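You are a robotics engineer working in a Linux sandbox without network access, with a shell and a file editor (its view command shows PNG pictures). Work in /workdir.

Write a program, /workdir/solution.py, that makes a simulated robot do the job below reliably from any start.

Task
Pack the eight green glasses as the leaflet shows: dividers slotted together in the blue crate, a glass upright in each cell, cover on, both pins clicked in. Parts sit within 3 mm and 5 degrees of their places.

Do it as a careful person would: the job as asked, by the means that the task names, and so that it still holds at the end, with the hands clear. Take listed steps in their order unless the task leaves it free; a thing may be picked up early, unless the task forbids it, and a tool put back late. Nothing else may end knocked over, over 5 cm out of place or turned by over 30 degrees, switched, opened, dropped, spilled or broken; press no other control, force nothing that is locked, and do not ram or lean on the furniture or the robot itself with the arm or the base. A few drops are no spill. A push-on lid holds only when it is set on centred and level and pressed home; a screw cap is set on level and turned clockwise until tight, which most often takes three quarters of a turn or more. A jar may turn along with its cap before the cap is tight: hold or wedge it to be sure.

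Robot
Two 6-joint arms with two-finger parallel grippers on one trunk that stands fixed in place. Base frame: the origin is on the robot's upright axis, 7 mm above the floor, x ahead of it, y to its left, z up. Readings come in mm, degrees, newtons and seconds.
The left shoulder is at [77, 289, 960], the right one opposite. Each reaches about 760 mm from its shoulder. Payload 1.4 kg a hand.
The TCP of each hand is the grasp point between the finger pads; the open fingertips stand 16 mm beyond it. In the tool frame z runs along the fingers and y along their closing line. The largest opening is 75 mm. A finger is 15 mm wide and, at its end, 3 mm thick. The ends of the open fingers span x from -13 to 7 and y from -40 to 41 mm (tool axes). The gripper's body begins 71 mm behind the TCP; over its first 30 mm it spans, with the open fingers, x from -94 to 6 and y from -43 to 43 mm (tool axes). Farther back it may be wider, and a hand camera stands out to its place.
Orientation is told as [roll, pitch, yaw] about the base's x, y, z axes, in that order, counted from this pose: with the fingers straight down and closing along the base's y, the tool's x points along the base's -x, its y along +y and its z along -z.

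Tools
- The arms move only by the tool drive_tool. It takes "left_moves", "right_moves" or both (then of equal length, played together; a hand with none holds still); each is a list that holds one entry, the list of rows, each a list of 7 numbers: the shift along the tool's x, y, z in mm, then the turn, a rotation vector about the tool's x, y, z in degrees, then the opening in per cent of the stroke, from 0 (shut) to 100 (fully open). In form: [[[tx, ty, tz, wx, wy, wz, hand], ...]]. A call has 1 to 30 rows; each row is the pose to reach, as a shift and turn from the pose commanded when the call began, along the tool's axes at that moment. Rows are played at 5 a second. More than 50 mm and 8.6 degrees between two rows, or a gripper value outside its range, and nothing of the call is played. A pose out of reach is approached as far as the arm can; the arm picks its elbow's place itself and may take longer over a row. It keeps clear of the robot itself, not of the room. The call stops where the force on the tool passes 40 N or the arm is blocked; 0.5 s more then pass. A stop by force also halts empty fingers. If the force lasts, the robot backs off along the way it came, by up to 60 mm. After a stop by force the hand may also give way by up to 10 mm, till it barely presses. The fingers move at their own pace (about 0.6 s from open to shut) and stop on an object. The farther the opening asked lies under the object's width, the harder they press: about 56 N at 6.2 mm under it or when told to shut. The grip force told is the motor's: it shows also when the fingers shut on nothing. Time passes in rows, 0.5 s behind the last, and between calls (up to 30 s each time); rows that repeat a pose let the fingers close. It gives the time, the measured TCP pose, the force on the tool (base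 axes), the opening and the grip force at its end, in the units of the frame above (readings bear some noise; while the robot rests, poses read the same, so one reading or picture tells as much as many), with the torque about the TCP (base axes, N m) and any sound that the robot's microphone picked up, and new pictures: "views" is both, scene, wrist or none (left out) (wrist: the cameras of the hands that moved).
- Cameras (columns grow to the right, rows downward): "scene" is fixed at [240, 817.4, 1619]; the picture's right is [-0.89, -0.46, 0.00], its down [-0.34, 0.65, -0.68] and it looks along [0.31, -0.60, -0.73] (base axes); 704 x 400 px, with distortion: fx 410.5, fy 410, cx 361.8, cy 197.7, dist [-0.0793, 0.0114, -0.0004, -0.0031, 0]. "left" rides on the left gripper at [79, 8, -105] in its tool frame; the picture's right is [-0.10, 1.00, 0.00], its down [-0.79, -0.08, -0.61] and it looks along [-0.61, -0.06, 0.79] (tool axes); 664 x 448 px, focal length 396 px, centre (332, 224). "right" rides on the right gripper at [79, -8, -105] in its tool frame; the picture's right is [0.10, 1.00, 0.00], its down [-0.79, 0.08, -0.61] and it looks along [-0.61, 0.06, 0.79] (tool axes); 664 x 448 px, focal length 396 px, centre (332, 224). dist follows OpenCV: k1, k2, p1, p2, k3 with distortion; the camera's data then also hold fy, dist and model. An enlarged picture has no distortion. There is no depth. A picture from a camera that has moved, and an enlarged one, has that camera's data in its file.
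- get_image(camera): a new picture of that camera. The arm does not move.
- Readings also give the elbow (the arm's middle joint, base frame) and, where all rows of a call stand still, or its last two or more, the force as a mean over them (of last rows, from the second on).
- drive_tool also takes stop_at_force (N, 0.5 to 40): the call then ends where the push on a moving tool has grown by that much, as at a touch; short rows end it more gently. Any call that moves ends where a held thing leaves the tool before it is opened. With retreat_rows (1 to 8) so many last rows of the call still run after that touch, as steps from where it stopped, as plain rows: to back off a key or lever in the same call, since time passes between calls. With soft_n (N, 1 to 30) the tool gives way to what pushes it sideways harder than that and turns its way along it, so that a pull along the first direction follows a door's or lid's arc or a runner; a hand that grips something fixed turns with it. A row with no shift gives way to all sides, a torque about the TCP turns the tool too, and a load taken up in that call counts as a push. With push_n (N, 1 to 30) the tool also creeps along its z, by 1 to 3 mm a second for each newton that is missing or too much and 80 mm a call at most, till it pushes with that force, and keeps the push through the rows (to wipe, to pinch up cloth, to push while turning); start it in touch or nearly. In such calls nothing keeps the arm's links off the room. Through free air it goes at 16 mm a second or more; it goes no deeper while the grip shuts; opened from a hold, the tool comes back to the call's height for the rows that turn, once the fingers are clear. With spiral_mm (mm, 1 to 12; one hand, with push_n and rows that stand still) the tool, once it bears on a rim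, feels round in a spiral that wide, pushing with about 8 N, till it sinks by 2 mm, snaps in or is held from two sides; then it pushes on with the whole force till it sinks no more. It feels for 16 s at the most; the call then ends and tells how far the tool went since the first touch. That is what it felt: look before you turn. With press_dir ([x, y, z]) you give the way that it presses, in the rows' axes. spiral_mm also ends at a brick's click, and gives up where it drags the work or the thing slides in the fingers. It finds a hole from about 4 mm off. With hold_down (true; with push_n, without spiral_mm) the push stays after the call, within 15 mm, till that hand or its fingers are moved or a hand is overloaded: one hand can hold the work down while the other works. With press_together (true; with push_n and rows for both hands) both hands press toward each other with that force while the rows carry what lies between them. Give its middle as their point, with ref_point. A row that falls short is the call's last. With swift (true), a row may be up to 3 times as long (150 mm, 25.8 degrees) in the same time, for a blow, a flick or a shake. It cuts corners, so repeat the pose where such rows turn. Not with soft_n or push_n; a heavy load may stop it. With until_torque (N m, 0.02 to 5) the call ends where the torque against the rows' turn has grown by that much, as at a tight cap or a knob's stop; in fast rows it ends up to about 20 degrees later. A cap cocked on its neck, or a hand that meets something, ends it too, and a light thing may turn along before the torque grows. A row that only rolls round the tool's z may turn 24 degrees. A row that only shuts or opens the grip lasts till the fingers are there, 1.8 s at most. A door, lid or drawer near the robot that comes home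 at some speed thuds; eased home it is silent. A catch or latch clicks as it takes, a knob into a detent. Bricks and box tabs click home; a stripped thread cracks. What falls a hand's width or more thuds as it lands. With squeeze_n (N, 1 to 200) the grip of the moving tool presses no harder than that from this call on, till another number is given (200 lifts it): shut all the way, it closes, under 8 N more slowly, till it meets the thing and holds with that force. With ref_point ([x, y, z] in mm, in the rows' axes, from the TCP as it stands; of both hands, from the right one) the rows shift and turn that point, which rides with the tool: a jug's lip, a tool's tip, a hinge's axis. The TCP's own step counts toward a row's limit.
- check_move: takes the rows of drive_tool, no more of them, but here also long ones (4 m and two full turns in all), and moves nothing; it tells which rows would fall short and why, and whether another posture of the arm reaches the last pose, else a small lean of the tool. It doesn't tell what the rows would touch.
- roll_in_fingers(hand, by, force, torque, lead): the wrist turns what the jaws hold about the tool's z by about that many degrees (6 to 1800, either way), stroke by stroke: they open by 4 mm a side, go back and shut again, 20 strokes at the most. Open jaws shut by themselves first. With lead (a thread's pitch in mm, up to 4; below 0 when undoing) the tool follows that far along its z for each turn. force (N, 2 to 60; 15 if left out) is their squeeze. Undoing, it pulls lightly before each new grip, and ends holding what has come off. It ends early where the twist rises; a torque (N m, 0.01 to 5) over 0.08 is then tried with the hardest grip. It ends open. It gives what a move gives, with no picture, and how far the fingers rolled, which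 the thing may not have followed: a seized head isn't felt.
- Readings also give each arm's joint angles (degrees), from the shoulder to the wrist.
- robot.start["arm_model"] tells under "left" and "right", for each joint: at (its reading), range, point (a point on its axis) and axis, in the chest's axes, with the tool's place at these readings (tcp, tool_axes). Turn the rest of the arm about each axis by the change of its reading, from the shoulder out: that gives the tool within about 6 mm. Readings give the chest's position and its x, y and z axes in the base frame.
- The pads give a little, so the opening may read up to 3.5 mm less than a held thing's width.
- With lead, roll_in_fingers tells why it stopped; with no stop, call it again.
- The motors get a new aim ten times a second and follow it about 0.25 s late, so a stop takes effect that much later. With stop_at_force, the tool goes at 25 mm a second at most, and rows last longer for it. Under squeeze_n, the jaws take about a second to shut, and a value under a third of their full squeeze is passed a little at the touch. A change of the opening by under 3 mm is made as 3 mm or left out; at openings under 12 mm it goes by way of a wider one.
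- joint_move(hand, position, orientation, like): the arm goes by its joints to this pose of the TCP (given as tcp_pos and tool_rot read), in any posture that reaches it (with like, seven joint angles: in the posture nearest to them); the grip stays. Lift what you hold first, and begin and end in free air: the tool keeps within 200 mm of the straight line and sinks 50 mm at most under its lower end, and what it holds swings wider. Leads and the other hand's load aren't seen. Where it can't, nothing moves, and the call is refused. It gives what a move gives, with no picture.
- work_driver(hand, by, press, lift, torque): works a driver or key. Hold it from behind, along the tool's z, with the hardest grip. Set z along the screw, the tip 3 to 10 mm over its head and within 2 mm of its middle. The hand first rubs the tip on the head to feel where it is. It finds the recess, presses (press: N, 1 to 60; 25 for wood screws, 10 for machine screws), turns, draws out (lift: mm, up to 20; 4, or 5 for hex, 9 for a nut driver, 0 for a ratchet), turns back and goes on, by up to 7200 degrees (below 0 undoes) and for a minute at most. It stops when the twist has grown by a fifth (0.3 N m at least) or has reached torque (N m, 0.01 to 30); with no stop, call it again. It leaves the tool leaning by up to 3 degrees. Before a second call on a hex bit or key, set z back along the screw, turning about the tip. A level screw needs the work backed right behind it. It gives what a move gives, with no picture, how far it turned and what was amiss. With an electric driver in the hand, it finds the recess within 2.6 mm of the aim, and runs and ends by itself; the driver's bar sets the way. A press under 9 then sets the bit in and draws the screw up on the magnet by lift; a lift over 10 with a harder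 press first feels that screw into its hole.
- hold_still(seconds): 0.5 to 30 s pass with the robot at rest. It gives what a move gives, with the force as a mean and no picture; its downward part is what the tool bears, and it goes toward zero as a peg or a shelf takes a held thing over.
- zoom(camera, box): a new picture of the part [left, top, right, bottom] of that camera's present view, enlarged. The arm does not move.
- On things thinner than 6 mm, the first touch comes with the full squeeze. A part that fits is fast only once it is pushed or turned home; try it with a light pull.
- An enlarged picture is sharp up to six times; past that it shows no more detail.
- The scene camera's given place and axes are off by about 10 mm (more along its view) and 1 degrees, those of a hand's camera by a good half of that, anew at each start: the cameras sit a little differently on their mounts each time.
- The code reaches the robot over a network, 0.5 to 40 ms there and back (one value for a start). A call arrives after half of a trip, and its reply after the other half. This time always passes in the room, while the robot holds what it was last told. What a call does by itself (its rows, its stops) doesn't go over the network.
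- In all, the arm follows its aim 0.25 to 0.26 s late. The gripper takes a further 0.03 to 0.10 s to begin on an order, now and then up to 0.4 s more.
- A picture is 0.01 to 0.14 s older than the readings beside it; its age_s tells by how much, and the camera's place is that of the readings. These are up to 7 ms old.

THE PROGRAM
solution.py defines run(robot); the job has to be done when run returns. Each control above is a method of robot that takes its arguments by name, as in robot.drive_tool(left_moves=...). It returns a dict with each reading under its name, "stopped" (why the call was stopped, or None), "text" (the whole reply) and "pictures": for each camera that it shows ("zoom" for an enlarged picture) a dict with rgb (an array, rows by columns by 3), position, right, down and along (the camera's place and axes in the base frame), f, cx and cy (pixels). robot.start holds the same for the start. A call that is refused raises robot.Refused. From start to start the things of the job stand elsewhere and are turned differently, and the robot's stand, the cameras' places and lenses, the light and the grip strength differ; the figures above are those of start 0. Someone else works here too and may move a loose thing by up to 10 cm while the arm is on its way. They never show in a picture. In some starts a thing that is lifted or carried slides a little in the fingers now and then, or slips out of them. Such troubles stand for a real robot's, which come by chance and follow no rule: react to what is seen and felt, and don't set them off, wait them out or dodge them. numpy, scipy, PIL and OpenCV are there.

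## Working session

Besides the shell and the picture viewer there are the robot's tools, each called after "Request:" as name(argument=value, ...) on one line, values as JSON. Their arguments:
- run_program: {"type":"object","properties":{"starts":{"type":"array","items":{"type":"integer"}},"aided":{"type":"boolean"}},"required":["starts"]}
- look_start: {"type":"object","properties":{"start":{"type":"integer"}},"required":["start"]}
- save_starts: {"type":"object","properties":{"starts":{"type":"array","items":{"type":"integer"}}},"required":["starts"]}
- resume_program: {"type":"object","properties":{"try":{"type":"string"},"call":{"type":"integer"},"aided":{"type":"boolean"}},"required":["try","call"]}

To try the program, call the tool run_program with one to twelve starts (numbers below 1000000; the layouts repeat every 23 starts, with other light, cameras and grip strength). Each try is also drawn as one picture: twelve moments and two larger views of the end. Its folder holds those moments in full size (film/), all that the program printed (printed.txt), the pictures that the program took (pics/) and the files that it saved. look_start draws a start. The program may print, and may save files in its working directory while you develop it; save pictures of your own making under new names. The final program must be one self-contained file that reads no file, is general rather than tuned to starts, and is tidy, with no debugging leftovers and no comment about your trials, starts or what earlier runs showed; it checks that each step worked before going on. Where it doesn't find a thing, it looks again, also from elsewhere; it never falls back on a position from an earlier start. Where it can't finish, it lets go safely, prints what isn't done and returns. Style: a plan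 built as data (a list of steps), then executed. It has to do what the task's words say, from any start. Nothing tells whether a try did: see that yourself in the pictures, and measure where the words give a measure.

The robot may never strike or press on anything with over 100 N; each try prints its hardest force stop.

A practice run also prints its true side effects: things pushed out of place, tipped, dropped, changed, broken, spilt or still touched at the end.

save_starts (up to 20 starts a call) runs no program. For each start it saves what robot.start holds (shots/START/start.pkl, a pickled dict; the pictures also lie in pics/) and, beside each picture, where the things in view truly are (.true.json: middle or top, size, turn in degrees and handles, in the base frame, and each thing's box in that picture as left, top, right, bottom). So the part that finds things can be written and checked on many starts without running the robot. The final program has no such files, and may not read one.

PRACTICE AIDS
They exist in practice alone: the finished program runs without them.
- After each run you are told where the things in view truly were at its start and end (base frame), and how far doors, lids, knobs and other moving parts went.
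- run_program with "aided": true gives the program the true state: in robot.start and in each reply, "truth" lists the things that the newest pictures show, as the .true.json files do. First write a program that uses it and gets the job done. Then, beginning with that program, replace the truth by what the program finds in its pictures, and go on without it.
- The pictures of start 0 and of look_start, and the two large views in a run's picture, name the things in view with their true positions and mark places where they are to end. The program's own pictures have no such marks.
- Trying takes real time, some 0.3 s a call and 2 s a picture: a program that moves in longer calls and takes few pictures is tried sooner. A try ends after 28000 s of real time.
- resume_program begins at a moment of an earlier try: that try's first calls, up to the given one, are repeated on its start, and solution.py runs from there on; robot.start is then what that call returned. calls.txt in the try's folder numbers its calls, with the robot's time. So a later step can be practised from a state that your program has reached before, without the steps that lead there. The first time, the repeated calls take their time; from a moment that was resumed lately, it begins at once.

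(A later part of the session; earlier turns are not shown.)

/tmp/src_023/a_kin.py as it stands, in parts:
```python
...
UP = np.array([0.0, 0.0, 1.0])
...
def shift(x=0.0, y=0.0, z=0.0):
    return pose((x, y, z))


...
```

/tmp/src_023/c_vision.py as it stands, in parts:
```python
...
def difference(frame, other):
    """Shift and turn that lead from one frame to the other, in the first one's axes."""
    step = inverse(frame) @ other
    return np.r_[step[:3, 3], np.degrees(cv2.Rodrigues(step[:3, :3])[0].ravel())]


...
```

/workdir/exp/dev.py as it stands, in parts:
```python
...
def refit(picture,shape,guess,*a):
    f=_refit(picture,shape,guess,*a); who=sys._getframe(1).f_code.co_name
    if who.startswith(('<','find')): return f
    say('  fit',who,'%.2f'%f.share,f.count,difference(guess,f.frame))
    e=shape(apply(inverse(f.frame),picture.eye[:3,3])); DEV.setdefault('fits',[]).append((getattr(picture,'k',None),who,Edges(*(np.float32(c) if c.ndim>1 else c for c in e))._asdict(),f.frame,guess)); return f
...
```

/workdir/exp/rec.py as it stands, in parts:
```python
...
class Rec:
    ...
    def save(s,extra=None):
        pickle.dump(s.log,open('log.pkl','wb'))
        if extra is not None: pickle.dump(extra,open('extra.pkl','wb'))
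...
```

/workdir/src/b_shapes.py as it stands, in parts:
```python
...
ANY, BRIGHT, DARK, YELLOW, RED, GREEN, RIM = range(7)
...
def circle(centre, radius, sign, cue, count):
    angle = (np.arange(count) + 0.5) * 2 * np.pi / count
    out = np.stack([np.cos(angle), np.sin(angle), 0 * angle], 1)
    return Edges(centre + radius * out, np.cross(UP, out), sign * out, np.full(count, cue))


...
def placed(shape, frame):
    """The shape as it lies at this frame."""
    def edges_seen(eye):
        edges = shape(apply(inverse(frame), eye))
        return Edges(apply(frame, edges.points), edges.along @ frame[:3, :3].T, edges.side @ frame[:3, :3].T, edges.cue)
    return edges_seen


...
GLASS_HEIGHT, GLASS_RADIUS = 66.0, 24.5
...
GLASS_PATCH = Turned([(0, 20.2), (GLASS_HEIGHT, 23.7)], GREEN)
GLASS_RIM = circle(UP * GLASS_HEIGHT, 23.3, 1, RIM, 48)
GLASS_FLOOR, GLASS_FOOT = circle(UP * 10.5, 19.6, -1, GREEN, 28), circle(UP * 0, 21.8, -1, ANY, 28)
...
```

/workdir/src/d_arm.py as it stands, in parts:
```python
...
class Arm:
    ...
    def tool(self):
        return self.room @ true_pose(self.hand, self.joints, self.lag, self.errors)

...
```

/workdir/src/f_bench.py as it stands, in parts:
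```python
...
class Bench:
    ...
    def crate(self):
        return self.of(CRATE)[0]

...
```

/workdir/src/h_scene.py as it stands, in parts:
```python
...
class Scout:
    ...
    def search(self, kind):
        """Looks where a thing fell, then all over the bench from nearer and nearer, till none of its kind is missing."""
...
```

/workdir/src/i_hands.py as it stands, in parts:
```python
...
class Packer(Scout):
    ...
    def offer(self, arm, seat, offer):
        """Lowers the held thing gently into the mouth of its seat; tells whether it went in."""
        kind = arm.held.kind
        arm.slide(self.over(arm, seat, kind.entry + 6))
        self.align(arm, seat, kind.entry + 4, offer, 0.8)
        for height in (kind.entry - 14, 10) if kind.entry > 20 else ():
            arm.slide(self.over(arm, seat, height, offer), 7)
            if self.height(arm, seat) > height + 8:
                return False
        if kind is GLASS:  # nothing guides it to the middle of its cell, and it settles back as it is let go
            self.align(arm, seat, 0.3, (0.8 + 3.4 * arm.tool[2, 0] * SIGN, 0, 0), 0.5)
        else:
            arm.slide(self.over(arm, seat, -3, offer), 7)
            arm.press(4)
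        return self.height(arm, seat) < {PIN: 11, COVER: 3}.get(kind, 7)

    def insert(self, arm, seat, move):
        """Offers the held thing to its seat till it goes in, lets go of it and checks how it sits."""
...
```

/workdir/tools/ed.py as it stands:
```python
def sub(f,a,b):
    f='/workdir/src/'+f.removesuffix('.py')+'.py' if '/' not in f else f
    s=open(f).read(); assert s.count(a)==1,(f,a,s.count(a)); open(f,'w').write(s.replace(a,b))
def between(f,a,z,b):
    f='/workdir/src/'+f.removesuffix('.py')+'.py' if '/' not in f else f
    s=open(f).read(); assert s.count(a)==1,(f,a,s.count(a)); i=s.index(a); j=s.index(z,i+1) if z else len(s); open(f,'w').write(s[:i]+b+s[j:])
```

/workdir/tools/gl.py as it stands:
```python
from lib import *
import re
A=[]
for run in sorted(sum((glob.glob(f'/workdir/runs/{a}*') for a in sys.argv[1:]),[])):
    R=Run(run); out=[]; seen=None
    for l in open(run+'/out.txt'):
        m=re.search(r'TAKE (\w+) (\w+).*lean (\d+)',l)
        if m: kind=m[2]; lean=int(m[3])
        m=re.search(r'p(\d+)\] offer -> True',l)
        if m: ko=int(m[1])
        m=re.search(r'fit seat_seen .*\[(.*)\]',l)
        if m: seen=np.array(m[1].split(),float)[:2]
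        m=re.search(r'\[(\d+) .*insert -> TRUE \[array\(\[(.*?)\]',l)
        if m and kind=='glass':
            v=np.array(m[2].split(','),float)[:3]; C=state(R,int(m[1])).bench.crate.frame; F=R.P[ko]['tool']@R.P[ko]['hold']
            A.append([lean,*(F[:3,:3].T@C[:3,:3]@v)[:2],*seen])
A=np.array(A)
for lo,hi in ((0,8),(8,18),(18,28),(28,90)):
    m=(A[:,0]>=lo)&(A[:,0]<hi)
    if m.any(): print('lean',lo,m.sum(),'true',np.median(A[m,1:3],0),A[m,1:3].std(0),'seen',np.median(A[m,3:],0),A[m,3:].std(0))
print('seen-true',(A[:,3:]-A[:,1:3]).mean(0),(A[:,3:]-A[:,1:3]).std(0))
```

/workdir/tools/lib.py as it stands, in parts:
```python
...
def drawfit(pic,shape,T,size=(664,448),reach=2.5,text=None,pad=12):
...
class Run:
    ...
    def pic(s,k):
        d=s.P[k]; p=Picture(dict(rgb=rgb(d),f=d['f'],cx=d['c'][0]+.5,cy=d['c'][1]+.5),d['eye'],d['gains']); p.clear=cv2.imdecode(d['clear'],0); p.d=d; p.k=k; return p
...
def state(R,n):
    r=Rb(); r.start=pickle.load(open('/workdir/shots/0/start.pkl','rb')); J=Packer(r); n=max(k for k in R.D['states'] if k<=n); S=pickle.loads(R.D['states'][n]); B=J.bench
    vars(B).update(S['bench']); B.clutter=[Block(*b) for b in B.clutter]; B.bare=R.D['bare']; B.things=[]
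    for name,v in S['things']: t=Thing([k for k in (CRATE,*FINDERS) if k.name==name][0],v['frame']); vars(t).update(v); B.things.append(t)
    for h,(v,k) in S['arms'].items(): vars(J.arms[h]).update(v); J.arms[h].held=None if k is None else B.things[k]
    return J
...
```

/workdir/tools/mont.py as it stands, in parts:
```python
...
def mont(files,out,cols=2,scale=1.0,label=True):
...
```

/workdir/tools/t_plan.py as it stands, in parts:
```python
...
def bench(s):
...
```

```bash
cd /workdir && sed -i 's/(0.8 + 3.4 \* arm.tool\[2, 0\] \* SIGN, 0, 0)/(0.9 - 3 * arm.tool[2, 0], 0, 0)/' src/i_hands.py && cat > tools/q.py <<'E'
from lib import *
import re,lib
cases=[]
for run in sorted(sum((glob.glob(f'/workdir/runs/{a}*') for a in sys.argv[1:]),[])):
    R=Run(run)
    for l in open(run+'/out.txt'):
        m=re.search(r'TAKE (\w+) (\w+).*lean (\d+)',l)
        if m: kind=m[2]; lean=int(m[3]); hand=m[1]
        m=re.search(r'see_held -> width (\S+) true-est \[(.*?)\].*tilt (\S+)',l)
        if m: te=np.array(m[2].split(),float)
        m=re.search(r'\[(\d+) .*p(\d+)\] offer -> True',l)
        if m and kind=='glass':
            ko=int(m[2]); C=state(R,int(m[1])).bench.crate.frame; F=R.P[ko]['tool']@R.P[ko]['hold']
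            f=[f for f in R.D['fits'] if f[0]==ko and f[1]=='see_held'][0]
            cases.append((R.pic(ko),R.P[ko]['tool'],R.P[ko]['hold'],F[:3,:3].T@C[:3,:3]@te,lean))
def est(p,tool,hold):
    f=refit(p,placed(glass_shape,hold),tool,2.5,(1.5,.6,1.5,1.8,2,1.8)); return f.frame@hold,f.share,f.count
base=[est(*c[:3]) for c in cases]
print('base err',np.median([c[3] for c in cases],0),np.std([c[3] for c in cases],0),np.mean([b[1:] for b in base],0))
for r,h in ((23.0,66),(22.8,66),(23.3,65),(23.3,64.5),(23.1,65)):
    lib.GLASS_RIM=circle(UP*h,r,1,RIM,48)
    new=[est(*c[:3]) for c in cases]
    E=[c[3]-difference(b[0]@shift(z=33),n[0]@shift(z=33))[:3] for c,b,n in zip(cases,base,new)]
    print(r,h,np.median(E,0),np.std(E,0),np.mean([b[1:] for b in new],0),np.mean([difference(b[0],n[0])[3:] for b,n in zip(base,new)],0))
lib.GLASS_RIM=circle(UP*66,23.3,1,RIM,48)
mont([drawfit(c[0],glass_shape,b[0],(440,380),text='%d %s'%(c[4],c[3])) for c,b in list(zip(cases,base))[14:20]],3).save('view/a.png')
E
python3 tools/q.py 024; cat tools/mont.py
```

```text
base err [-0.91 -0.11  1.55] [1.07 0.75 0.58] [ 0.76 42.55]
23.0 66 [-0.69 -0.1   1.15] [1.1  0.74 0.57] [ 0.75 42.  ] [ 0.03 -0.36 -0.01]
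22.8 66 [-0.51 -0.1   0.9 ] [1.16 0.75 0.59] [ 0.74 41.32] [ 0.06 -0.59 -0.01]
23.3 65 [-0.69 -0.11  0.47] [1.22 0.75 0.66] [ 0.76 41.73] [-0.01  0.2   0.02]
23.3 64.5 [-0.53 -0.1  -0.07] [1.23 0.76 0.68] [ 0.75 41.09] [0.02 0.22 0.  ]
23.1 65 [-0.53 -0.1   0.27] [1.26 0.75 0.63] [ 0.74 41.18] [ 0.04 -0.03 -0.01]
import sys
from PIL import Image, ImageDraw
def mont(files,out,cols=2,scale=1.0,label=True):
    ims=[Image.open(f).convert('RGB') if isinstance(f,str) else f for f in files]
    ims=[i.resize((int(i.width*scale),int(i.height*scale)),Image.LANCZOS) for i in ims]
    w=max(i.width for i in ims);h=max(i.height for i in ims)
    rows=(len(ims)+cols-1)//cols
    M=Image.new('RGB',(w*cols,h*rows))
    for k,i in enumerate(ims):
        if label and isinstance(files[k],str):
            ImageDraw.Draw(i).text((3,3),files[k][-40:],fill=(255,255,0))
        M.paste(i,((k%cols)*w,(k//cols)*h))
    M.save(out)
if __name__=='__main__':
    mont(sys.argv[4:],sys.argv[1],int(sys.argv[2]),float(sys.argv[3]))Traceback (most recent call last):
    format = EXTENSION[ext]
             ~~~~~~~~~^^^^^
KeyError: ''

The above exception was the direct cause of the following exception:

Traceback (most recent call last):
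  File "/workdir/tools/q.py", line 26, in <module>
    mont([drawfit(c[0],glass_shape,b[0],(440,380),text='%d %s'%(c[4],c[3])) for c,b in list(zip(cases,base))[14:20]],3).save('view/a.png')
    ~~~~^^^^^^^^^^^^^^^^^^^^^^^^^^^^^^^^^^^^^^^^^^^^^^^^^^^^^^^^^^^^^^^^^^^^^^^^^^^^^^^^^^^^^^^^^^^^^^^^^^^^^^^^^^^^^^^
  File "/workdir/tools/mont.py", line 13, in mont
    M.save(out)
    ~~~~~~^^^^^
ValueError: unknown file extension: 
```

```bash
cd /workdir && sed -i "s/\[14:20\]\],3).save('view\/a.png')/[14:20]],'view\/a.png',3)/; s/^for r,h in .*/for r,h in ((23.1,65),):/" tools/q.py && python3 tools/q.py 024
```

```text
base err [-0.91 -0.11  1.55] [1.07 0.75 0.58] [ 0.76 42.55]
23.1 65 [-0.53 -0.1   0.27] [1.26 0.75 0.63] [ 0.74 41.18] [ 0.04 -0.03 -0.01]
```

View /workdir/view/a.png

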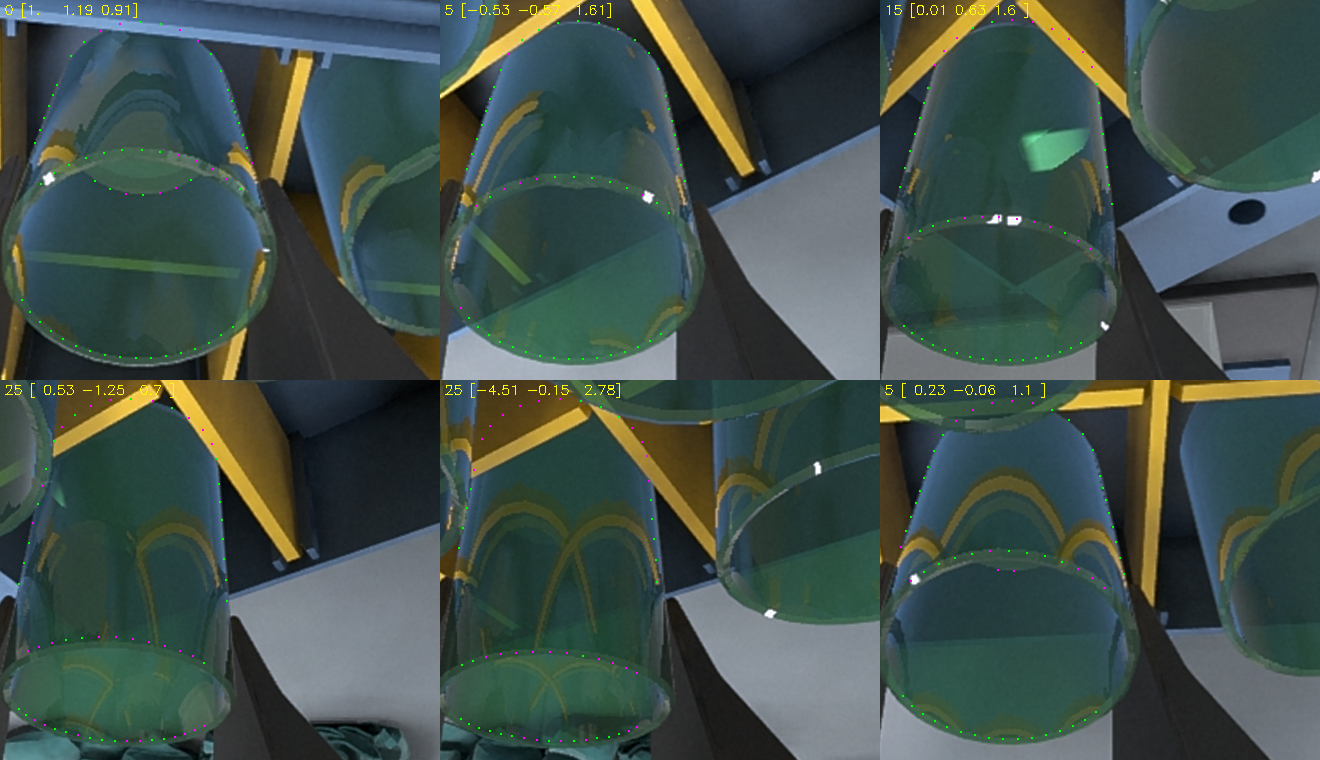

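```bash
cd /workdir && cat > /tmp/e.py <<'E'
import sys; sys.path.insert(0,'/workdir/tools')
from ed import *
sub('b_shapes',"circle(UP * GLASS_HEIGHT, 23.3, 1, RIM, 48)","circle(UP * (GLASS_HEIGHT - 1), 23.15, 1, RIM, 48)")
sub('i_hands',"(0.9 - 3 * arm.tool[2, 0], 0, 0)","(0.6 - 3 * arm.tool[2, 0], 0, 0)")
E
python3 /tmp/e.py; ./build.sh exp/dev.py; cat build.sh
```

```text
2310 solution.py
#!/bin/bash
# build.sh [extra files]: concatenates the sources into solution.py
cd /workdir; (for f in $(LC_ALL=C ls src/*.py); do cat $f; echo; done; cat /dev/null "$@") > solution.py; python -m py_compile solution.py && wc -l solution.py
```

Request:
run_program(starts=[0,2,3,4,5,6,10,11], aided=true)

```text
start 0: the program ran to its end; ended at 4985 s after 3697 calls; force stops 1, the hardest at 46 N; side effects: none; picture: runs/025_start0/film.png
truly, at the start (base frame, mm): blue glass crate middle [490.0, 68.0, 756.0], turned -131.0 degrees; long divider middle [476.0, 429.0, 761.0], turned 8.0 degrees; short divider middle [544.0, 481.0, 761.0], turned 8.0 degrees; short divider middle [396.0, 460.0, 761.0], turned 8.0 degrees; short divider middle [464.0, 512.0, 761.0], turned 8.0 degrees; green dessert glass middle [651.0, -152.0, 774.0], turned 30.0 degrees; green dessert glass middle [649.0, -260.0, 774.0], turned -79.0 degrees; green dessert glass middle [643.0, -326.0, 774.0], turned 13.0 degrees; green dessert glass middle [571.0, -164.0, 774.0], turned -126.0 degrees; green dessert glass middle [571.0, -296.0, 774.0], turned -165.0 degrees; green dessert glass middle [441.0, -192.0, 774.0], turned 98.0 degrees; green dessert glass middle [431.0, -327.0, 774.0], turned 120.0 degrees; green dessert glass middle [492.0, -291.0, 774.0], turned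 -79.0 degrees; clear crate cover middle [489.0, 334.0, 773.0], turned 8.0 degrees; red locking pin middle [497.0, -341.0, 751.0], turned 116.0 degrees; red locking pin middle [568.0, -346.0, 751.0], turned 95.0 degrees
truly, at the end (base frame, mm): blue glass crate middle [436.0, 37.0, 756.0], turned 93.0 degrees; long divider middle [435.0, 37.0, 757.0], turned -87.0 degrees; short divider middle [435.0, 37.0, 757.0], turned 3.0 degrees; short divider middle [432.0, 101.0, 757.0], turned 3.0 degrees; green dessert glass middle [461.0, 133.0, 770.0], turned -109.0 degrees; green dessert glass middle [401.0, 131.0, 770.0], turned 25.0 degrees; green dessert glass middle [465.0, 71.0, 770.0], turned 57.0 degrees; green dessert glass middle [470.0, 6.0, 770.0], turned -103.0 degrees; green dessert glass middle [403.0, 69.0, 770.0], turned 43.0 degrees; green dessert glass middle [470.0, -58.0, 770.0], turned 51.0 degrees; green dessert glass middle [409.0, -59.0, 770.0], turned 72.0 degrees; green dessert glass middle [407.0, 3.0, 770.0], turned -93.0 degrees; clear crate cover middle [435.0, 38.0, 801.0], turned -87.0 degrees; red locking pin middle [442.0, -115.0, 779.0], turned -104.0 degrees; red locking pin middle [428.0, 190.0, 779.0], turned 167.0 degrees

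start 2: the program ran to its end; ended at 1077 s after 810 calls; force stops 0; side effects: none; picture: runs/025_start2/film.png
truly, at the start (base frame, mm): blue glass crate middle [444.0, 17.0, 768.0], turned 1.0 degrees; long divider middle [444.0, 423.0, 773.0], turned 7.0 degrees; short divider middle [514.0, 473.0, 773.0], turned 7.0 degrees; short divider middle [365.0, 456.0, 773.0], turned 7.0 degrees; short divider middle [435.0, 507.0, 773.0], turned 7.0 degrees; green dessert glass middle [516.0, -111.0, 778.0], turned -133.0 degrees; green dessert glass middle [584.0, -268.0, 786.0], turned -84.0 degrees; green dessert glass middle [629.0, -361.0, 786.0], turned 2.0 degrees; green dessert glass middle [501.0, -216.0, 786.0], turned -134.0 degrees; green dessert glass middle [517.0, -316.0, 786.0], turned 140.0 degrees; green dessert glass middle [343.0, -309.0, 783.0], turned -1.0 degrees; green dessert glass middle [386.0, -186.0, 786.0], turned 122.0 degrees; green dessert glass middle [425.0, -285.0, 786.0], turned -84.0 degrees; clear crate cover middle [455.0, 328.0, 786.0], turned 7.0 degrees; red locking pin middle [521.0, -380.0, 763.0], turned 12.0 degrees; red locking pin middle [441.0, -391.0, 763.0], turned -132.0 degrees
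truly, at the end (base frame, mm): blue glass crate middle [356.0, 40.0, 768.0], turned -85.0 degrees; long divider middle [356.0, 40.0, 769.0], turned -85.0 degrees; short divider middle [350.0, 104.0, 769.0], turned 5.0 degrees; short divider middle [361.0, -24.0, 769.0], turned 5.0 degrees; short divider middle [356.0, 40.0, 769.0], turned 5.0 degrees; green dessert glass middle [384.0, 75.0, 782.0], turned -113.0 degrees; green dessert glass middle [319.0, 134.0, 782.0], turned -42.0 degrees; green dessert glass middle [377.0, 139.0, 782.0], turned 47.0 degrees; green dessert glass middle [324.0, 69.0, 782.0], turned -101.0 degrees; green dessert glass middle [336.0, -57.0, 782.0], turned -170.0 degrees; green dessert glass middle [388.0, 12.0, 782.0], turned 29.0 degrees; green dessert glass middle [392.0, -52.0, 782.0], turned 74.0 degrees; green dessert glass middle [331.0, 7.0, 782.0], turned -38.0 degrees; clear crate cover middle [355.0, 40.0, 814.0], turned -85.0 degrees; red locking pin middle [369.0, -112.0, 791.0], turned -64.0 degrees; red locking pin middle [342.0, 192.0, 790.0], turned 97.0 degrees

start 3: the program ran to its end; ended at 1036 s after 773 calls; force stops 0; side effects: none; picture: runs/025_start3/film.png
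truly, at the start (base frame, mm): blue glass crate middle [387.0, 21.0, 766.0], turned 82.0 degrees; long divider middle [383.0, 391.0, 771.0], turned 7.0 degrees; short divider middle [453.0, 442.0, 771.0], turned 7.0 degrees; short divider middle [304.0, 425.0, 771.0], turned 7.0 degrees; short divider middle [374.0, 475.0, 771.0], turned 7.0 degrees; green dessert glass middle [551.0, -202.0, 784.0], turned -85.0 degrees; green dessert glass middle [576.0, -270.0, 784.0], turned 175.0 degrees; green dessert glass middle [619.0, -353.0, 780.0], turned -62.0 degrees; green dessert glass middle [471.0, -209.0, 784.0], turned -85.0 degrees; green dessert glass middle [477.0, -288.0, 784.0], turned -85.0 degrees; green dessert glass middle [484.0, -368.0, 784.0], turned -85.0 degrees; green dessert glass middle [391.0, -215.0, 784.0], turned -85.0 degrees; green dessert glass middle [358.0, -302.0, 784.0], turned -29.0 degrees; clear crate cover middle [394.0, 296.0, 783.0], turned 7.0 degrees; red locking pin middle [550.0, -349.0, 760.0], turned 12.0 degrees; red locking pin middle [348.0, -406.0, 760.0], turned -136.0 degrees
truly, at the end (base frame, mm): blue glass crate middle [387.0, 21.0, 766.0], turned 82.0 degrees; long divider middle [387.0, 21.0, 767.0], turned -98.0 degrees; short divider middle [387.0, 21.0, 767.0], turned -8.0 degrees; short divider middle [396.0, 85.0, 767.0], turned -8.0 degrees; short divider middle [377.0, -42.0, 767.0], turned -8.0 degrees; green dessert glass middle [370.0, 122.0, 780.0], turned -60.0 degrees; green dessert glass middle [421.0, 49.0, 780.0], turned -155.0 degrees; green dessert glass middle [430.0, 112.0, 780.0], turned -31.0 degrees; green dessert glass middle [412.0, -15.0, 780.0], turned -60.0 degrees; green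 dessert glass middle [362.0, 58.0, 780.0], turned -44.0 degrees; green dessert glass middle [353.0, -5.0, 780.0], turned -42.0 degrees; green dessert glass middle [403.0, -78.0, 780.0], turned -153.0 degrees; green dessert glass middle [343.0, -68.0, 780.0], turned -77.0 degrees; clear crate cover middle [387.0, 21.0, 811.0], turned -98.0 degrees; red locking pin middle [408.0, 172.0, 788.0], turned 60.0 degrees; red locking pin middle [364.0, -129.0, 788.0], turned -105.0 degrees

start 4: the program ran to its end; ended at 1017 s after 730 calls; force stops 0; side effects: none; picture: runs/025_start4/film.png
truly, at the start (base frame, mm): blue glass crate middle [397.0, 205.0, 762.0], turned 55.0 degrees; long divider middle [308.0, 545.0, 767.0], turned 14.0 degrees; short divider middle [370.0, 605.0, 767.0], turned 14.0 degrees; short divider middle [225.0, 568.0, 767.0], turned 14.0 degrees; short divider middle [287.0, 627.0, 767.0], turned 14.0 degrees; green dessert glass middle [562.0, -17.0, 780.0], turned -76.0 degrees; green dessert glass middle [582.0, -95.0, 780.0], turned -76.0 degrees; green dessert glass middle [632.0, -188.0, 780.0], turned 104.0 degrees; green dessert glass middle [482.0, 15.0, 777.0], turned -3.0 degrees; green dessert glass middle [504.0, -115.0, 780.0], turned -76.0 degrees; green dessert glass middle [524.0, -192.0, 780.0], turned -76.0 degrees; green dessert glass middle [327.0, -90.0, 776.0], turned -179.0 degrees; green dessert glass middle [385.0, -152.0, 780.0], turned -79.0 degrees; clear crate cover middle [332.0, 452.0, 779.0], turned 14.0 degrees; red locking pin middle [466.0, -207.0, 769.0], turned -76.0 degrees; red locking pin middle [405.0, -69.0, 756.0], turned 91.0 degrees
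truly, at the end (base frame, mm): blue glass crate middle [397.0, 205.0, 762.0], turned 55.0 degrees; long divider middle [397.0, 205.0, 763.0], turned 55.0 degrees; short divider middle [397.0, 206.0, 763.0], turned -35.0 degrees; short divider middle [433.0, 258.0, 763.0], turned -35.0 degrees; short divider middle [360.0, 153.0, 763.0], turned -35.0 degrees; green dessert glass middle [405.0, 163.0, 776.0], turned -80.0 degrees; green dessert glass middle [355.0, 199.0, 776.0], turned -4.0 degrees; green dessert glass middle [477.0, 268.0, 776.0], turned -155.0 degrees; green dessert glass middle [390.0, 248.0, 776.0], turned 53.0 degrees; green dessert glass middle [318.0, 144.0, 776.0], turned 4.0 degrees; green dessert glass middle [368.0, 111.0, 776.0], turned -72.0 degrees; green dessert glass middle [427.0, 302.0, 776.0], turned -27.0 degrees; green dessert glass middle [441.0, 215.0, 776.0], turned -16.0 degrees; clear crate cover middle [397.0, 205.0, 807.0], turned 55.0 degrees; red locking pin middle [310.0, 80.0, 784.0], turned -34.0 degrees; red locking pin middle [483.0, 331.0, 784.0], turned 75.0 degrees

start 5: the program ran to its end; ended at 1043 s after 785 calls; force stops 0; side effects: none; picture: runs/025_start5/film.png
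truly, at the start (base frame, mm): blue glass crate middle [432.0, -42.0, 757.0], turned -179.0 degrees; long divider middle [445.0, 365.0, 762.0], turned -4.0 degrees; short divider middle [523.0, 402.0, 762.0], turned -4.0 degrees; short divider middle [373.0, 411.0, 762.0], turned -4.0 degrees; short divider middle [450.0, 448.0, 762.0], turned -4.0 degrees; green dessert glass middle [511.0, -257.0, 775.0], turned -92.0 degrees; green dessert glass middle [523.0, -323.0, 775.0], turned -93.0 degrees; green dessert glass middle [530.0, -423.0, 775.0], turned -69.0 degrees; green dessert glass middle [521.0, -182.0, 767.0], turned -33.0 degrees; green dessert glass middle [380.0, -335.0, 775.0], turned -144.0 degrees; green dessert glass middle [426.0, -414.0, 775.0], turned -92.0 degrees; green dessert glass middle [329.0, -223.0, 775.0], turned 68.0 degrees; green dessert glass middle [264.0, -332.0, 772.0], turned 174.0 degrees; clear crate cover middle [439.0, 269.0, 774.0], turned -4.0 degrees; red locking pin middle [366.0, -412.0, 764.0], turned -92.0 degrees; red locking pin middle [306.0, -410.0, 764.0], turned -92.0 degrees
truly, at the end (base frame, mm): blue glass crate middle [371.0, -13.0, 757.0], turned 112.0 degrees; long divider middle [371.0, -13.0, 758.0], turned -68.0 degrees; short divider middle [394.0, -72.0, 758.0], turned 22.0 degrees; short divider middle [371.0, -12.0, 758.0], turned 22.0 degrees; short divider middle [347.0, 47.0, 758.0], turned 22.0 degrees; green dessert glass middle [309.0, 66.0, 771.0], turned -44.0 degrees; green dessert glass middle [435.0, -90.0, 771.0], turned -108.0 degrees; green dessert glass middle [387.0, 30.0, 771.0], turned 6.0 degrees; green dessert glass middle [364.0, 88.0, 771.0], turned 11.0 degrees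; green dessert glass middle [354.0, -54.0, 771.0], turned -110.0 degrees; green dessert glass middle [410.0, -31.0, 771.0], turned -16.0 degrees; green dessert glass middle [331.0, 7.0, 771.0], turned 112.0 degrees; green dessert glass middle [378.0, -112.0, 771.0], turned -116.0 degrees; clear crate cover middle [370.0, -13.0, 802.0], turned -68.0 degrees; red locking pin middle [314.0, 129.0, 779.0], turned 40.0 degrees; red locking pin middle [427.0, -154.0, 780.0], turned -114.0 degrees

start 6: the program ran to its end; ended at 1129 s after 825 calls; force stops 0; side effects: none; picture: runs/025_start6/film.png
truly, at the start (base frame, mm): blue glass crate middle [488.0, 59.0, 754.0], turned 176.0 degrees; long divider middle [562.0, 354.0, 759.0], turned -9.0 degrees; short divider middle [643.0, 384.0, 759.0], turned -9.0 degrees; short divider middle [494.0, 407.0, 759.0], turned -9.0 degrees; short divider middle [575.0, 437.0, 759.0], turned -9.0 degrees; green dessert glass middle [513.0, -258.0, 772.0], turned -103.0 degrees; green dessert glass middle [495.0, -336.0, 772.0], turned -103.0 degrees; green dessert glass middle [529.0, -424.0, 770.0], turned -90.0 degrees; green dessert glass middle [459.0, -181.0, 768.0], turned 174.0 degrees; green dessert glass middle [417.0, -319.0, 772.0], turned -103.0 degrees; green dessert glass middle [407.0, -409.0, 772.0], turned -80.0 degrees; green dessert glass middle [374.0, -203.0, 772.0], turned -100.0 degrees; green dessert glass middle [271.0, -225.0, 770.0], turned -52.0 degrees; clear crate cover middle [547.0, 259.0, 772.0], turned -9.0 degrees; red locking pin middle [277.0, -336.0, 749.0], turned -107.0 degrees; red locking pin middle [343.0, -284.0, 749.0], turned -40.0 degrees
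truly, at the end (base frame, mm): blue glass crate middle [379.0, 13.0, 754.0], turned 79.0 degrees; long divider middle [379.0, 13.0, 755.0], turned -101.0 degrees; short divider middle [379.0, 13.0, 755.0], turned -11.0 degrees; short divider middle [391.0, 76.0, 755.0], turned -11.0 degrees; green dessert glass middle [368.0, 112.0, 768.0], turned -70.0 degrees; green dessert glass middle [356.0, 53.0, 768.0], turned -74.0 degrees; green dessert glass middle [426.0, 102.0, 768.0], turned -43.0 degrees; green dessert glass middle [416.0, 41.0, 768.0], turned 172.0 degrees; green dessert glass middle [344.0, -10.0, 768.0], turned -70.0 degrees; green dessert glass middle [390.0, -85.0, 768.0], turned -114.0 degrees; green dessert glass middle [403.0, -25.0, 768.0], turned -84.0 degrees; green dessert glass middle [332.0, -75.0, 768.0], turned -27.0 degrees; clear crate cover middle [379.0, 14.0, 800.0], turned -101.0 degrees; red locking pin middle [407.0, 163.0, 777.0], turned 89.0 degrees; glass board middle [403.0, -315.0, 744.0], turned -103.0 degrees

start 10: the program ran to its end; ended at 1279 s after 986 calls; force stops 0; side effects: none; picture: runs/025_start10/film.png
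truly, at the start (base frame, mm): blue glass crate middle [426.0, 0.0, 760.0], turned 93.0 degrees; long divider middle [392.0, 373.0, 765.0], turned 5.0 degrees; short divider middle [463.0, 422.0, 765.0], turned 5.0 degrees; short divider middle [313.0, 408.0, 765.0], turned 5.0 degrees; short divider middle [384.0, 457.0, 765.0], turned 5.0 degrees; green dessert glass middle [598.0, -220.0, 778.0], turned -45.0 degrees; green dessert glass middle [584.0, -299.0, 778.0], turned -82.0 degrees; green dessert glass middle [603.0, -384.0, 778.0], turned 93.0 degrees; green dessert glass middle [494.0, -230.0, 778.0], turned -82.0 degrees; green dessert glass middle [504.0, -309.0, 778.0], turned -82.0 degrees; green dessert glass middle [527.0, -410.0, 778.0], turned 51.0 degrees; green dessert glass middle [425.0, -287.0, 778.0], turned 10.0 degrees; green dessert glass middle [341.0, -315.0, 776.0], turned -136.0 degrees; clear crate cover middle [401.0, 277.0, 778.0], turned 5.0 degrees; red locking pin middle [456.0, -397.0, 767.0], turned -82.0 degrees; red locking pin middle [432.0, -344.0, 755.0], turned -63.0 degrees
truly, at the end (base frame, mm): blue glass crate middle [426.0, 0.0, 760.0], turned 93.0 degrees; long divider middle [426.0, 0.0, 761.0], turned -87.0 degrees; short divider middle [429.0, -64.0, 761.0], turned 3.0 degrees; short divider middle [423.0, 64.0, 761.0], turned 3.0 degrees; short divider middle [426.0, 0.0, 761.0], turned 2.0 degrees; green dessert glass middle [455.0, 33.0, 774.0], turned -7.0 degrees; green dessert glass middle [393.0, 96.0, 774.0], turned -45.0 degrees; green dessert glass middle [451.0, 96.0, 774.0], turned 146.0 degrees; green dessert glass middle [401.0, -96.0, 774.0], turned -110.0 degrees; green dessert glass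 middle [394.0, 31.0, 774.0], turned -45.0 degrees; green dessert glass middle [458.0, -30.0, 774.0], turned 101.0 degrees; green dessert glass middle [399.0, -33.0, 774.0], turned 51.0 degrees; green dessert glass middle [461.0, -93.0, 774.0], turned 178.0 degrees; clear crate cover middle [426.0, 0.0, 806.0], turned -87.0 degrees; red locking pin middle [419.0, 153.0, 782.0], turned 147.0 degrees; red locking pin middle [433.0, -152.0, 783.0], turned -86.0 degrees

start 11: the program ran to its end; ended at 797 s after 594 calls; force stops 0; side effects: none; picture: runs/025_start11/film.png
truly, at the start (base frame, mm): blue glass crate middle [513.0, 107.0, 757.0], turned 171.0 degrees; long divider middle [441.0, 444.0, 762.0], turned 16.0 degrees; short divider middle [501.0, 505.0, 762.0], turned 16.0 degrees; short divider middle [357.0, 463.0, 762.0], turned 16.0 degrees; short divider middle [418.0, 524.0, 762.0], turned 16.0 degrees; green dessert glass middle [597.0, -62.0, 767.0], turned -62.0 degrees; green dessert glass middle [683.0, -255.0, 775.0], turned -80.0 degrees; green dessert glass middle [727.0, -116.0, 772.0], turned -147.0 degrees; green dessert glass middle [594.0, -143.0, 775.0], turned -78.0 degrees; green dessert glass middle [611.0, -221.0, 775.0], turned -78.0 degrees; green dessert glass middle [457.0, -275.0, 773.0], turned 90.0 degrees; green dessert glass middle [456.0, -166.0, 775.0], turned 14.0 degrees; green dessert glass middle [532.0, -238.0, 775.0], turned -78.0 degrees; clear crate cover middle [468.0, 352.0, 775.0], turned 16.0 degrees; red locking pin middle [514.0, -143.0, 752.0], turned -23.0 degrees; red locking pin middle [469.0, -363.0, 744.0], turned -146.0 degrees
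truly, at the end (base frame, mm): blue glass crate middle [426.0, 59.0, 757.0], turned 101.0 degrees; long divider middle [426.0, 59.0, 758.0], turned -79.0 degrees; short divider middle [426.0, 59.0, 758.0], turned 11.0 degrees; short divider middle [414.0, 122.0, 758.0], turned 11.0 degrees; short divider middle [439.0, -4.0, 758.0], turned 11.0 degrees; green dessert glass middle [389.0, 84.0, 771.0], turned -27.0 degrees; green dessert glass middle [450.0, 98.0, 771.0], turned -63.0 degrees; green dessert glass middle [727.0, -116.0, 772.0], turned -147.0 degrees; green dessert glass middle [462.0, 32.0, 771.0], turned -45.0 degrees; green dessert glass middle [379.0, 147.0, 771.0], turned 12.0 degrees; green dessert glass middle [417.0, -41.0, 771.0], turned 48.0 degrees; green dessert glass middle [405.0, 22.0, 771.0], turned 40.0 degrees; green dessert glass middle [475.0, -28.0, 771.0], turned -35.0 degrees; clear crate cover middle [468.0, 352.0, 775.0], turned 16.0 degrees; red locking pin middle [514.0, -143.0, 752.0], turned -23.0 degrees; red locking pin middle [469.0, -363.0, 744.0], turned -146.0 degrees
```

```bash
cd /workdir; python3 tools/s.py 025 | cut -c1-1500; python3 tools/gl.py 025; cat tools/g.sh tools/v.py
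```

```text
0: @ Lcr0>@ Llo5.@ Lsh5. Lsh5. Lsh10.@ Rgl5. Rgl5. Rgl15. Rgl15. Rgl20. Rgl30. Rgl30. Lgl15. Rgl35. Lgl5.@ Lgl0........................ <c929p194 the glass does not go into its seat>> Lgl1........................ <c1252p231 the glass does not go into its seat>> Lgl1. Lgl20........................> Lgl0........................> Lgl5........................> Lgl6........................> Rgl5. Lgl0.@ Lgl1. Lgl20.@ Lco10.@ Rpi17> Rpi17> Rpi3> Lpi42 <c3370p651 the pin is not where it was> Rpi17> Rpi17> Rpi2> Lpi42. push!!!!!!! push!!!!!!! push!!!*! Rpi2 <c3563p684 the fingers missed the pin> Rpi18 <c3583p687 the fingers missed the pin> Rpi2 Rpi2> Rpi44. push!!!!!!*@ [4985s p706 cpu 124] {'the glass does not go into its seat': 6, 'the fingers missed the pin': 3}
2: @ Lcr0>@ Llo5.@ Lsh5. Lsh5. Lsh5.....@ Rgl0. Rgl10. Rgl15. Rgl10. Rgl15. Rgl14. Rgl15. Rgl20. Rgl31.@ Rgl20.@ Lco5.@ Rpi44.. push!!*! Rpi13> Lpi42. push!!*!@ [1077s p193 cpu 36] 
3:  Llo5......G.@ Lsh5. Lsh5. Lsh15.@ Rgl5. Rgl0. Rgl15. Rgl10. Rgl15. Rgl20. Rgl20. Rgl31. Lgl10.@ Lco5.@ Rpi2> Rpi43. push!!*! Rpi2> Lpi43. push!!*!@ [1036s p187 cpu 27] 
4:  Llo0.@ Lsh5. Lsh5. Lsh5.@ Lgl6. Rgl20. Rgl15. Lgl13. Lgl25. Rgl35. Lgl30. Lgl0. Rgl30> Lgl5.@ Lco0.@ Rpi30. push!!*! Rpi3> Lpi43. push!!*!@ [1017s p185 cpu 26] 
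5: @ Lcr0>@ Llo5.@ Lsh5. Lsh5. Lsh5.@ Rgl10. Rgl0. Rgl10. Rgl15. Rgl15. Rgl15. Rgl10. Rgl15. Rgl20. Rgl20. Rgl16.@ Lco5.@ Rpi15. push!!!*! Rpi15.... push!!*!@ [1043s p189 cpu 37] 
6: @ Lcr0>@ Llo10.@ Lsh5. Lsh15. Lsh25.@ Rgl0. Rgl10. Rgl5. Rgl15. Lgl5. Rgl20. Rgl15. Rgl12. Lgl33. Lgl20. Lgl5.@ Lco10.@ Rpi2> Lpi42. push!!*! Rpi10> Rpi38.. push!!!*!@ [1129s p201 cpu 39] 
10:  Llo5.@ Lsh5. Lsh10......G...... Lsh10.@ Rgl10. Rgl15. Rgl10. Rgl10. Rgl10. Rgl10 <c500p124 the glass is not where it was> Rgl17. Rgl20. Rgl25. Lgl20. Lgl15. Rgl25. Lgl20.@ Rgl20.@ Lco15.@ Rpi43. push!!*! Rpi50> Rpi15> Lpi42. push!*!@ [1279s p227 cpu 31] 
11: @ Lcr0>@ Llo5.@ Lsh5. Lsh5. Lsh5.@ Rgl15. Rgl19. Rgl15. Rgl25. Rgl25. Lgl0. Rgl30. Rgl40. <c574p144 no hand can take the glass to its place> <c577p145 no hand can take the glass to its place> <c590p149 Not done: stand a glass in each cell; put the cover on; click both pins in; take> [797s p150 cpu 36] {'no hand can take the glass to its place': 6}
lean 0 19 true [-0.4  -0.33] [0.95 1.16] seen [-0.1  0.1] [0.86 1.  ]
lean 8 36 true [1.06 0.1 ] [1.1  0.85] seen [0.9  0.05] [0.95 0.93]
lean 18 21 true [1.22 0.51] [1.62 1.09] seen [1.2 0.1] [1.46 1.02]
lean 28 10 true [1.29 0.48] [2.34 1.04] seen [1.45 0.15] [2.04 1.12]
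seen-true [-0.05 -0.09] [0.51 0.54]
# g.sh run from to [pattern to drop]: log lines between two calls
awk -v a=$2 -v b=$3 '/^\[[0-9]+ /{n=substr($1,2)+0} n>=a&&n<=b' /workdir/runs/$1/out.txt | grep -v -E "${4:-^ }" | sed -E 's/ +/ /g; s/ [0-9]+s / /' | cut -c1-150
"""v.py [-s scale] [-c cols] run:k[:l,t,r,b] ... : pictures with their logged fits"""
from lib import *
a=sys.argv[1:]; sc=1.; cols=3; raw=False
while a[0][0]=='-':
    if a[0]=='-s': sc=float(a[1]); a=a[2:]
    elif a[0]=='-c': cols=int(a[1]); a=a[2:]
    elif a[0]=='-r': raw=True; a=a[1:]
ims=[]; runs={}
for x in a:
    r,ks,*bx=x.split(':'); R=runs.get(r) or runs.setdefault(r,Run(r))
    for k in map(int,ks.split(',')):
        p=R.pic(k); bb=tuple(map(int,bx[0].split(','))) if bx else None
        items=[] if raw else [((lambda eye,e=Edges(**e):keep(e,p.sees(apply(f,e.points))) if False else e),f) for kk,who,e,f,g in R.D.get('fits',[]) if kk==k and len(e['cue'])]
        ims.append(draw(p,items,z=664/(bb[2]-bb[0]) if bb else 1,box=bb,text=f'{r}:{k}'))
mont(ims,'view/a.png',min(cols,len(ims)),sc)
```

```bash
cd /workdir && bash tools/g.sh 025_start0 590 700 XXX | grep -v "fit see_crate" | head -70
```

```text
[594 p152] fit see_held 0.85 46 [ 0.5 0. 0.1 -0.4 -0.6 0. ]
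[594 p152] see_held -> width 46.3 true-est [ 0.9 -1.5 -0.1] yaw 12.9 tilt 0/0.8
[594 p152] take -> width 46.3 lag [ 0.1 -0.7 -0.3 -0. 0. 0. ]
[596 p153] fit see_held 0.77 41 [ 0.3 0.1 -0.6 0.3 0. -0. ]
[596 p153] see_held -> width 46.3 true-est [ 0.4 0.1 -1.2] yaw 13.0 tilt 1/1.1
[600 p154] fit see_held 0.91 48 [ 0.4 0. -0.6 0.3 0.2 -0. ]
[600 p154] see_held -> width 46.2 true-est [ 2.3 -0.6 0.3] yaw 12.8 tilt 1/0.4
[607 p155] fit see_held 0.85 45 [-0.3 -0. 0.3 0. 0.2 0. ]
[607 p155] see_held -> width 46.2 true-est [0.5 0.3 2.8] yaw 13.0 tilt 1/0.3
[611 p155] offer -> True (0, 0, 0) 0.2
[616 p156] fit seat_seen 0.85 41 [-0.9 -1.5 0. 0. -0. 0. ]
[616 p156] insert -> TRUE [array([1.6, 0. , 0. , 0. ])]
[616 p156] LOCATE_CRATE left
[618 p157] locate_crate -> [416. 42.2 734.4] -83.95062583006977
[618 p157] fit seat_seen 0.27 4 [ 0.6 -1. 0. 0. 0. -0. ]
[620 p158] fit seat_seen 0.88 42 [-1.1 0.7 0. -0. -0. -0. ]
[620 p158] fit seat_seen 0.81 39 [ 0.8 2.8 0. -0. 0. -0. ]
[620 p158] fit seat_seen 0.53 20 [-1.2 -0.5 0. 0. 0. 0. ]
[622 p159] fit seat_seen 0.90 43 [ 0.6 -0.6 0. 0. 0. 0. ]
[622 p159] fit seat_seen 0.65 31 [-2.6 -1.7 0. 0. -0. -0. ]
[622 p159] fit seat_seen 0.73 35 [-0. -1.8 0. 0. 0. 0. ]
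[622 p159] fit seat_seen 0.83 40 [ 0. 0.2 0. -0. -0. -0. ]
[622 p159] fit seat_seen 0.71 34 [-0.2 -1.2 -0. 0. -0. -0. ]
[622 p159] fit seat_seen 0.62 30 [-2.5 -0.4 0. 0. 0. 0. ]
[622 p159] CARRY glass 3 call 622 cpu 36
[622 p159] TAKE left glass [435.8 139.1 771.2] tilt 0 lean 0 cost 3.2 grip 11
[632 p162] fit see_held 0.89 51 [-1.5 0.1 -2.1 0.2 -1.1 -0. ]
[632 p162] see_held -> width 46.1 true-est [-0.5 0.8 -0.7] yaw 12.8 tilt 0/1.1
[632 p162] take -> width 46.1 lag [ 0.2 -0.4 -1. 0.6 0.2 0.2]
[634 p163] fit see_held 0.70 40 [-0.8 -0.2 1.2 0. 0.4 0.1]
[634 p163] see_held -> width 46.1 true-est [-0.9 0.3 0.5] yaw 13.6 tilt 1/0.4
[638 p164] fit see_held 0.77 43 [-0.5 -0.2 0.8 0. 0.3 0.1]
[638 p164] see_held -> width 46.1 true-est [-1. -0.4 0.8] yaw 12.9 tilt 1/0.3
[646 p164] offer -> False (0, 0, 0) 64.5
[649 p165] fit see_held 0.66 37 [-0. -0.1 0.3 0.8 0.6 0.1]
[649 p165] see_held -> width 46.1 true-est [ 0.3 -0.3 -0. ] yaw 13.1 tilt 1/0.5
[657 p165] offer -> False (0, 0, 0) 65.6
[660 p166] fit see_held 0.65 37 [-0.3 -0.2 0.5 0.5 0.6 0.1]
[660 p166] see_held -> width 46.1 true-est [ 0.5 0.4 -0.2] yaw 14.1 tilt 1/0.6
[668 p166] offer -> False (-2.5, 0, 0) 65.3
[671 p167] fit see_held 0.69 40 [-1. -0.2 1.2 0. 0.1 0.1]
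[671 p167] see_held -> width 46.1 true-est [ 1.9 -1.3 0.6] yaw 13.1 tilt 1/1.0
[675 p168] fit see_held 0.69 40 [-0.5 -0.3 0.7 0.2 -0.1 0.2]
[675 p168] see_held -> width 46.0 true-est [-1.2 0.1 0.7] yaw 13.9 tilt 1/0.3
[683 p168] offer -> False (2.5, 0, 0) 64.9
[686 p169] fit see_held 0.75 43 [-1.1 -0.1 1.3 0.1 -0.2 0.1]
[686 p169] see_held -> width 46.0 true-est [-0.5 -0.7 0.6] yaw 14.1 tilt 1/0.8
[694 p169] offer -> False (0, 2, 0) 64.6
[697 p170] fit see_held 0.71 39 [ 0.1 0. -0.1 -0.6 0.9 -0. ]
[697 p170] see_held -> width 46.0 true-est [ 1.3 -0.4 -0.7] yaw 13.9 tilt 1/1.4
```

```bash
cd /workdir && bash tools/g.sh 025_start0 3280 3700 "fit see_|see_held|take ->" | cut -c1-110 | grep -v "press -> \(6\|10\|14\|22\|26\) "| head -90
```

```text
[3281 p632] offer -> True (0, 0, 0) 1.9
[3286 p633] fit seat_seen 1.00 249 [-0. -0. -0. -0.1 0.1 -0. ]
[3286 p633] fit seat_seen 1.00 42 [ 0.8 0.9 0.5 -0. 0.1 -0. ]
[3286 p633] insert -> TRUE [array([-0., 0., 0., 0.])]
[3286 p633] LOCATE_CRATE left
[3288 p634] locate_crate -> [430.8 38.7 734.6] -87.29393813352216
[3288 p634] CARRY pin 2 call 3288 cpu 108
[3292 p635] TAKE right pin [ 564.4 -342.5 747.1] tilt 88 lean 17 cost 0.8 grip 14
[3304 p638] SET_DOWN [293.5 158.9 742.5]
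[3313 p639] CARRY pin 2 call 3313 cpu 110
[3317 p640] TAKE right pin [303.5 177.7 741.7] tilt 88 lean 17 cost 1.1 grip 14
[3329 p643] SET_DOWN [ 454.5 -462.9 742.5]
[3340 p644] CARRY pin 2 call 3340 cpu 111
[3342 p645] TAKE right pin [ 439.4 -477.4 742.3] tilt 87 lean 3 cost 0.5 grip 16
[3355 p648] SET_DOWN [ 464. -219.7 750.5]
[3364 p649] CARRY pin 2 call 3364 cpu 112
[3368 p650] TAKE left pin [ 444.8 -207.7 747. ] tilt 87 lean 42 cost 4.0 grip 8
the pin is not where it was
[3372 p651] CARRY pin 2 call 3372 cpu 113
[3374 p652] CARRY pin 2 call 3374 cpu 113
[3378 p653] TAKE right pin [ 476. -256.2 747.4] tilt 88 lean 17 cost 0.8 grip 14
[3392 p656] SET_DOWN [293.5 158.9 742.5]
[3402 p657] CARRY pin 2 call 3402 cpu 114
[3406 p658] TAKE right pin [305.2 178.9 740.4] tilt 88 lean 17 cost 1.1 grip 14
[3419 p661] SET_DOWN [ 454.5 -462.9 742.5]
[3430 p662] CARRY pin 2 call 3430 cpu 115
[3432 p663] TAKE right pin [ 438.9 -477.9 742.2] tilt 88 lean 2 cost 0.5 grip 16
[3446 p666] SET_DOWN [ 464. -219.7 750.5]
[3455 p667] CARRY pin 2 call 3455 cpu 117
[3459 p668] TAKE left pin [ 443. -209.2 747.6] tilt 87 lean 42 cost 4.0 grip 8
[3487 p673] offer -> True (0, 0, 0) 5.6
[3492 p674] fit seat_seen 0.98 49 [ 1.1 0.2 0.7 -0.1 0. 0. ]
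[3492 p674] insert -> TRUE [array([-0.8, 1. , 10. , 3. ])]
[3492 p674] CLICK_IN call 3492 cpu 118
[3494 p675] fit seat_seen 0.48 39 [ 0.8 -5.1 0.8 0.1 0.4 -0. ]
[3496 p676] fit seat_seen 1.00 48 [ 1.1 0.7 0.7 -0. 0.1 0. ]
[3508 p677] press -> 18 [417.2 196.8 818.1] [1.0, -1.2, 19.3]
[3511 p677] press -> 30 [412.4 198. 812.8] [0.9, -0.9, 28.1]
[3512 p677] press -> 34 [410.9 198. 810.7] [0.9, -0.5, 32.8]
[3514 p677] click_in -> left lean 10 False [-0.8 1. 10. 3. ]
[3514 p677] CLICK_IN call 3514 cpu 118
[3516 p678] fit seat_seen 0.90 63 [ 0.3 -2.7 -0.1 -0.6 0.7 0. ]
[3528 p679] press -> 18 [418.6 195.7 817.5] [0.4, -0.5, 17.0]
[3531 p679] press -> 30 [413.9 196.5 812.6] [1.9, -0.4, 29.1]
[3532 p679] press -> 34 [412.3 196.7 810.3] [-0.7, 0.3, 32.8]
[3534 p679] click_in -> left lean 10 False [-0.8 0. 4. 3. ]
[3534 p679] CLICK_IN call 3534 cpu 118
[3536 p680] fit seat_seen 0.97 69 [ 0.1 -1.6 -0.1 -0.7 0.3 0. ]
[3548 p681] press -> 18 [419.6 198.3 815.1] [-1.9, 0.2, 17.8]
[3549 p681] TEXT drive_tool None heard: snap
[3551 p681] click_in -> left lean 8 True [-0.8 0. 3. 3. ]
[3551 p681] CARRY pin 1 call 3551 cpu 118
[3554 p682] TAKE right pin [ 493.1 -337.4 748.7] tilt 88 lean 2 cost 5.1 grip 33
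the fingers missed the pin
[3573 p684] CARRY pin 1 call 3573 cpu 119
[3575 p685] TAKE right pin [ 493.8 -339.8 749.2] tilt 87 lean 18 cost 5.2 grip 34
the fingers missed the pin
[3593 p687] CARRY pin 1 call 3593 cpu 121
[3595 p688] TAKE right pin [ 494.5 -338.2 748.6] tilt 88 lean 2 cost 4.9 grip 33
the fingers missed the pin
[3610 p690] CARRY pin 1 call 3610 cpu 122
[3612 p691] TAKE right pin [ 506.8 -333.7 748.7] tilt 88 lean 2 cost 5.0 grip 39
[3625 p694] SET_DOWN [ 465.1 -502.5 742.5]
[3636 p695] CARRY pin 1 call 3636 cpu 123
[3638 p696] TAKE right pin [ 444.4 -487.9 742.3] tilt 89 lean 44 cost 4.0 grip 8
[3667 p701] offer -> True (0, 0, 0) 5.4
[3672 p702] fit seat_seen 0.88 50 [-3. 1. 0.5 -0. -0.2 -0. ]
[3672 p702] insert -> TRUE [array([-2.3, -1.9, 9. , 6. ])]
[3672 p702] CLICK_IN call 3672 cpu 124
[3674 p703] fit seat_seen 0.26 18 [-0.3 0.9 -0. -0.1 -0.2 0. ]
[3676 p704] fit seat_seen 0.84 43 [-3.1 1.1 0.4 -0.1 -0.2 -0. ]
[3687 p705] press -> 18 [ 429.8 -104.7 818.2] [-0.5, -2.2, 18.9]
[3690 p705] press -> 30 [ 426.1 -105.9 812.1] [1.0, 0.3, 28.6]
[3691 p705] TEXT drive_tool stopped in row 5 (right hand): the force on the tool passed its limit at 46 N (the
[3693 p705] click_in -> right lean 7 True [-2.3 -1.9 9. 6. ]
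[3693 p705] LOCATE_CRATE right
[3695 p706] locate_crate -> [430.9 41.5 733.5] -87.14707569028495
[3695 p706] fit seat_seen 0.94 62 [ 0.5 -0.1 -0.3 1.4 0.5 -0. ]
[3695 p706] fit seat_seen 0.62 55 [ 1.3 -0.6 0.2 -0.4 0.1 0. ]
[3697 p706] cpu 124
```

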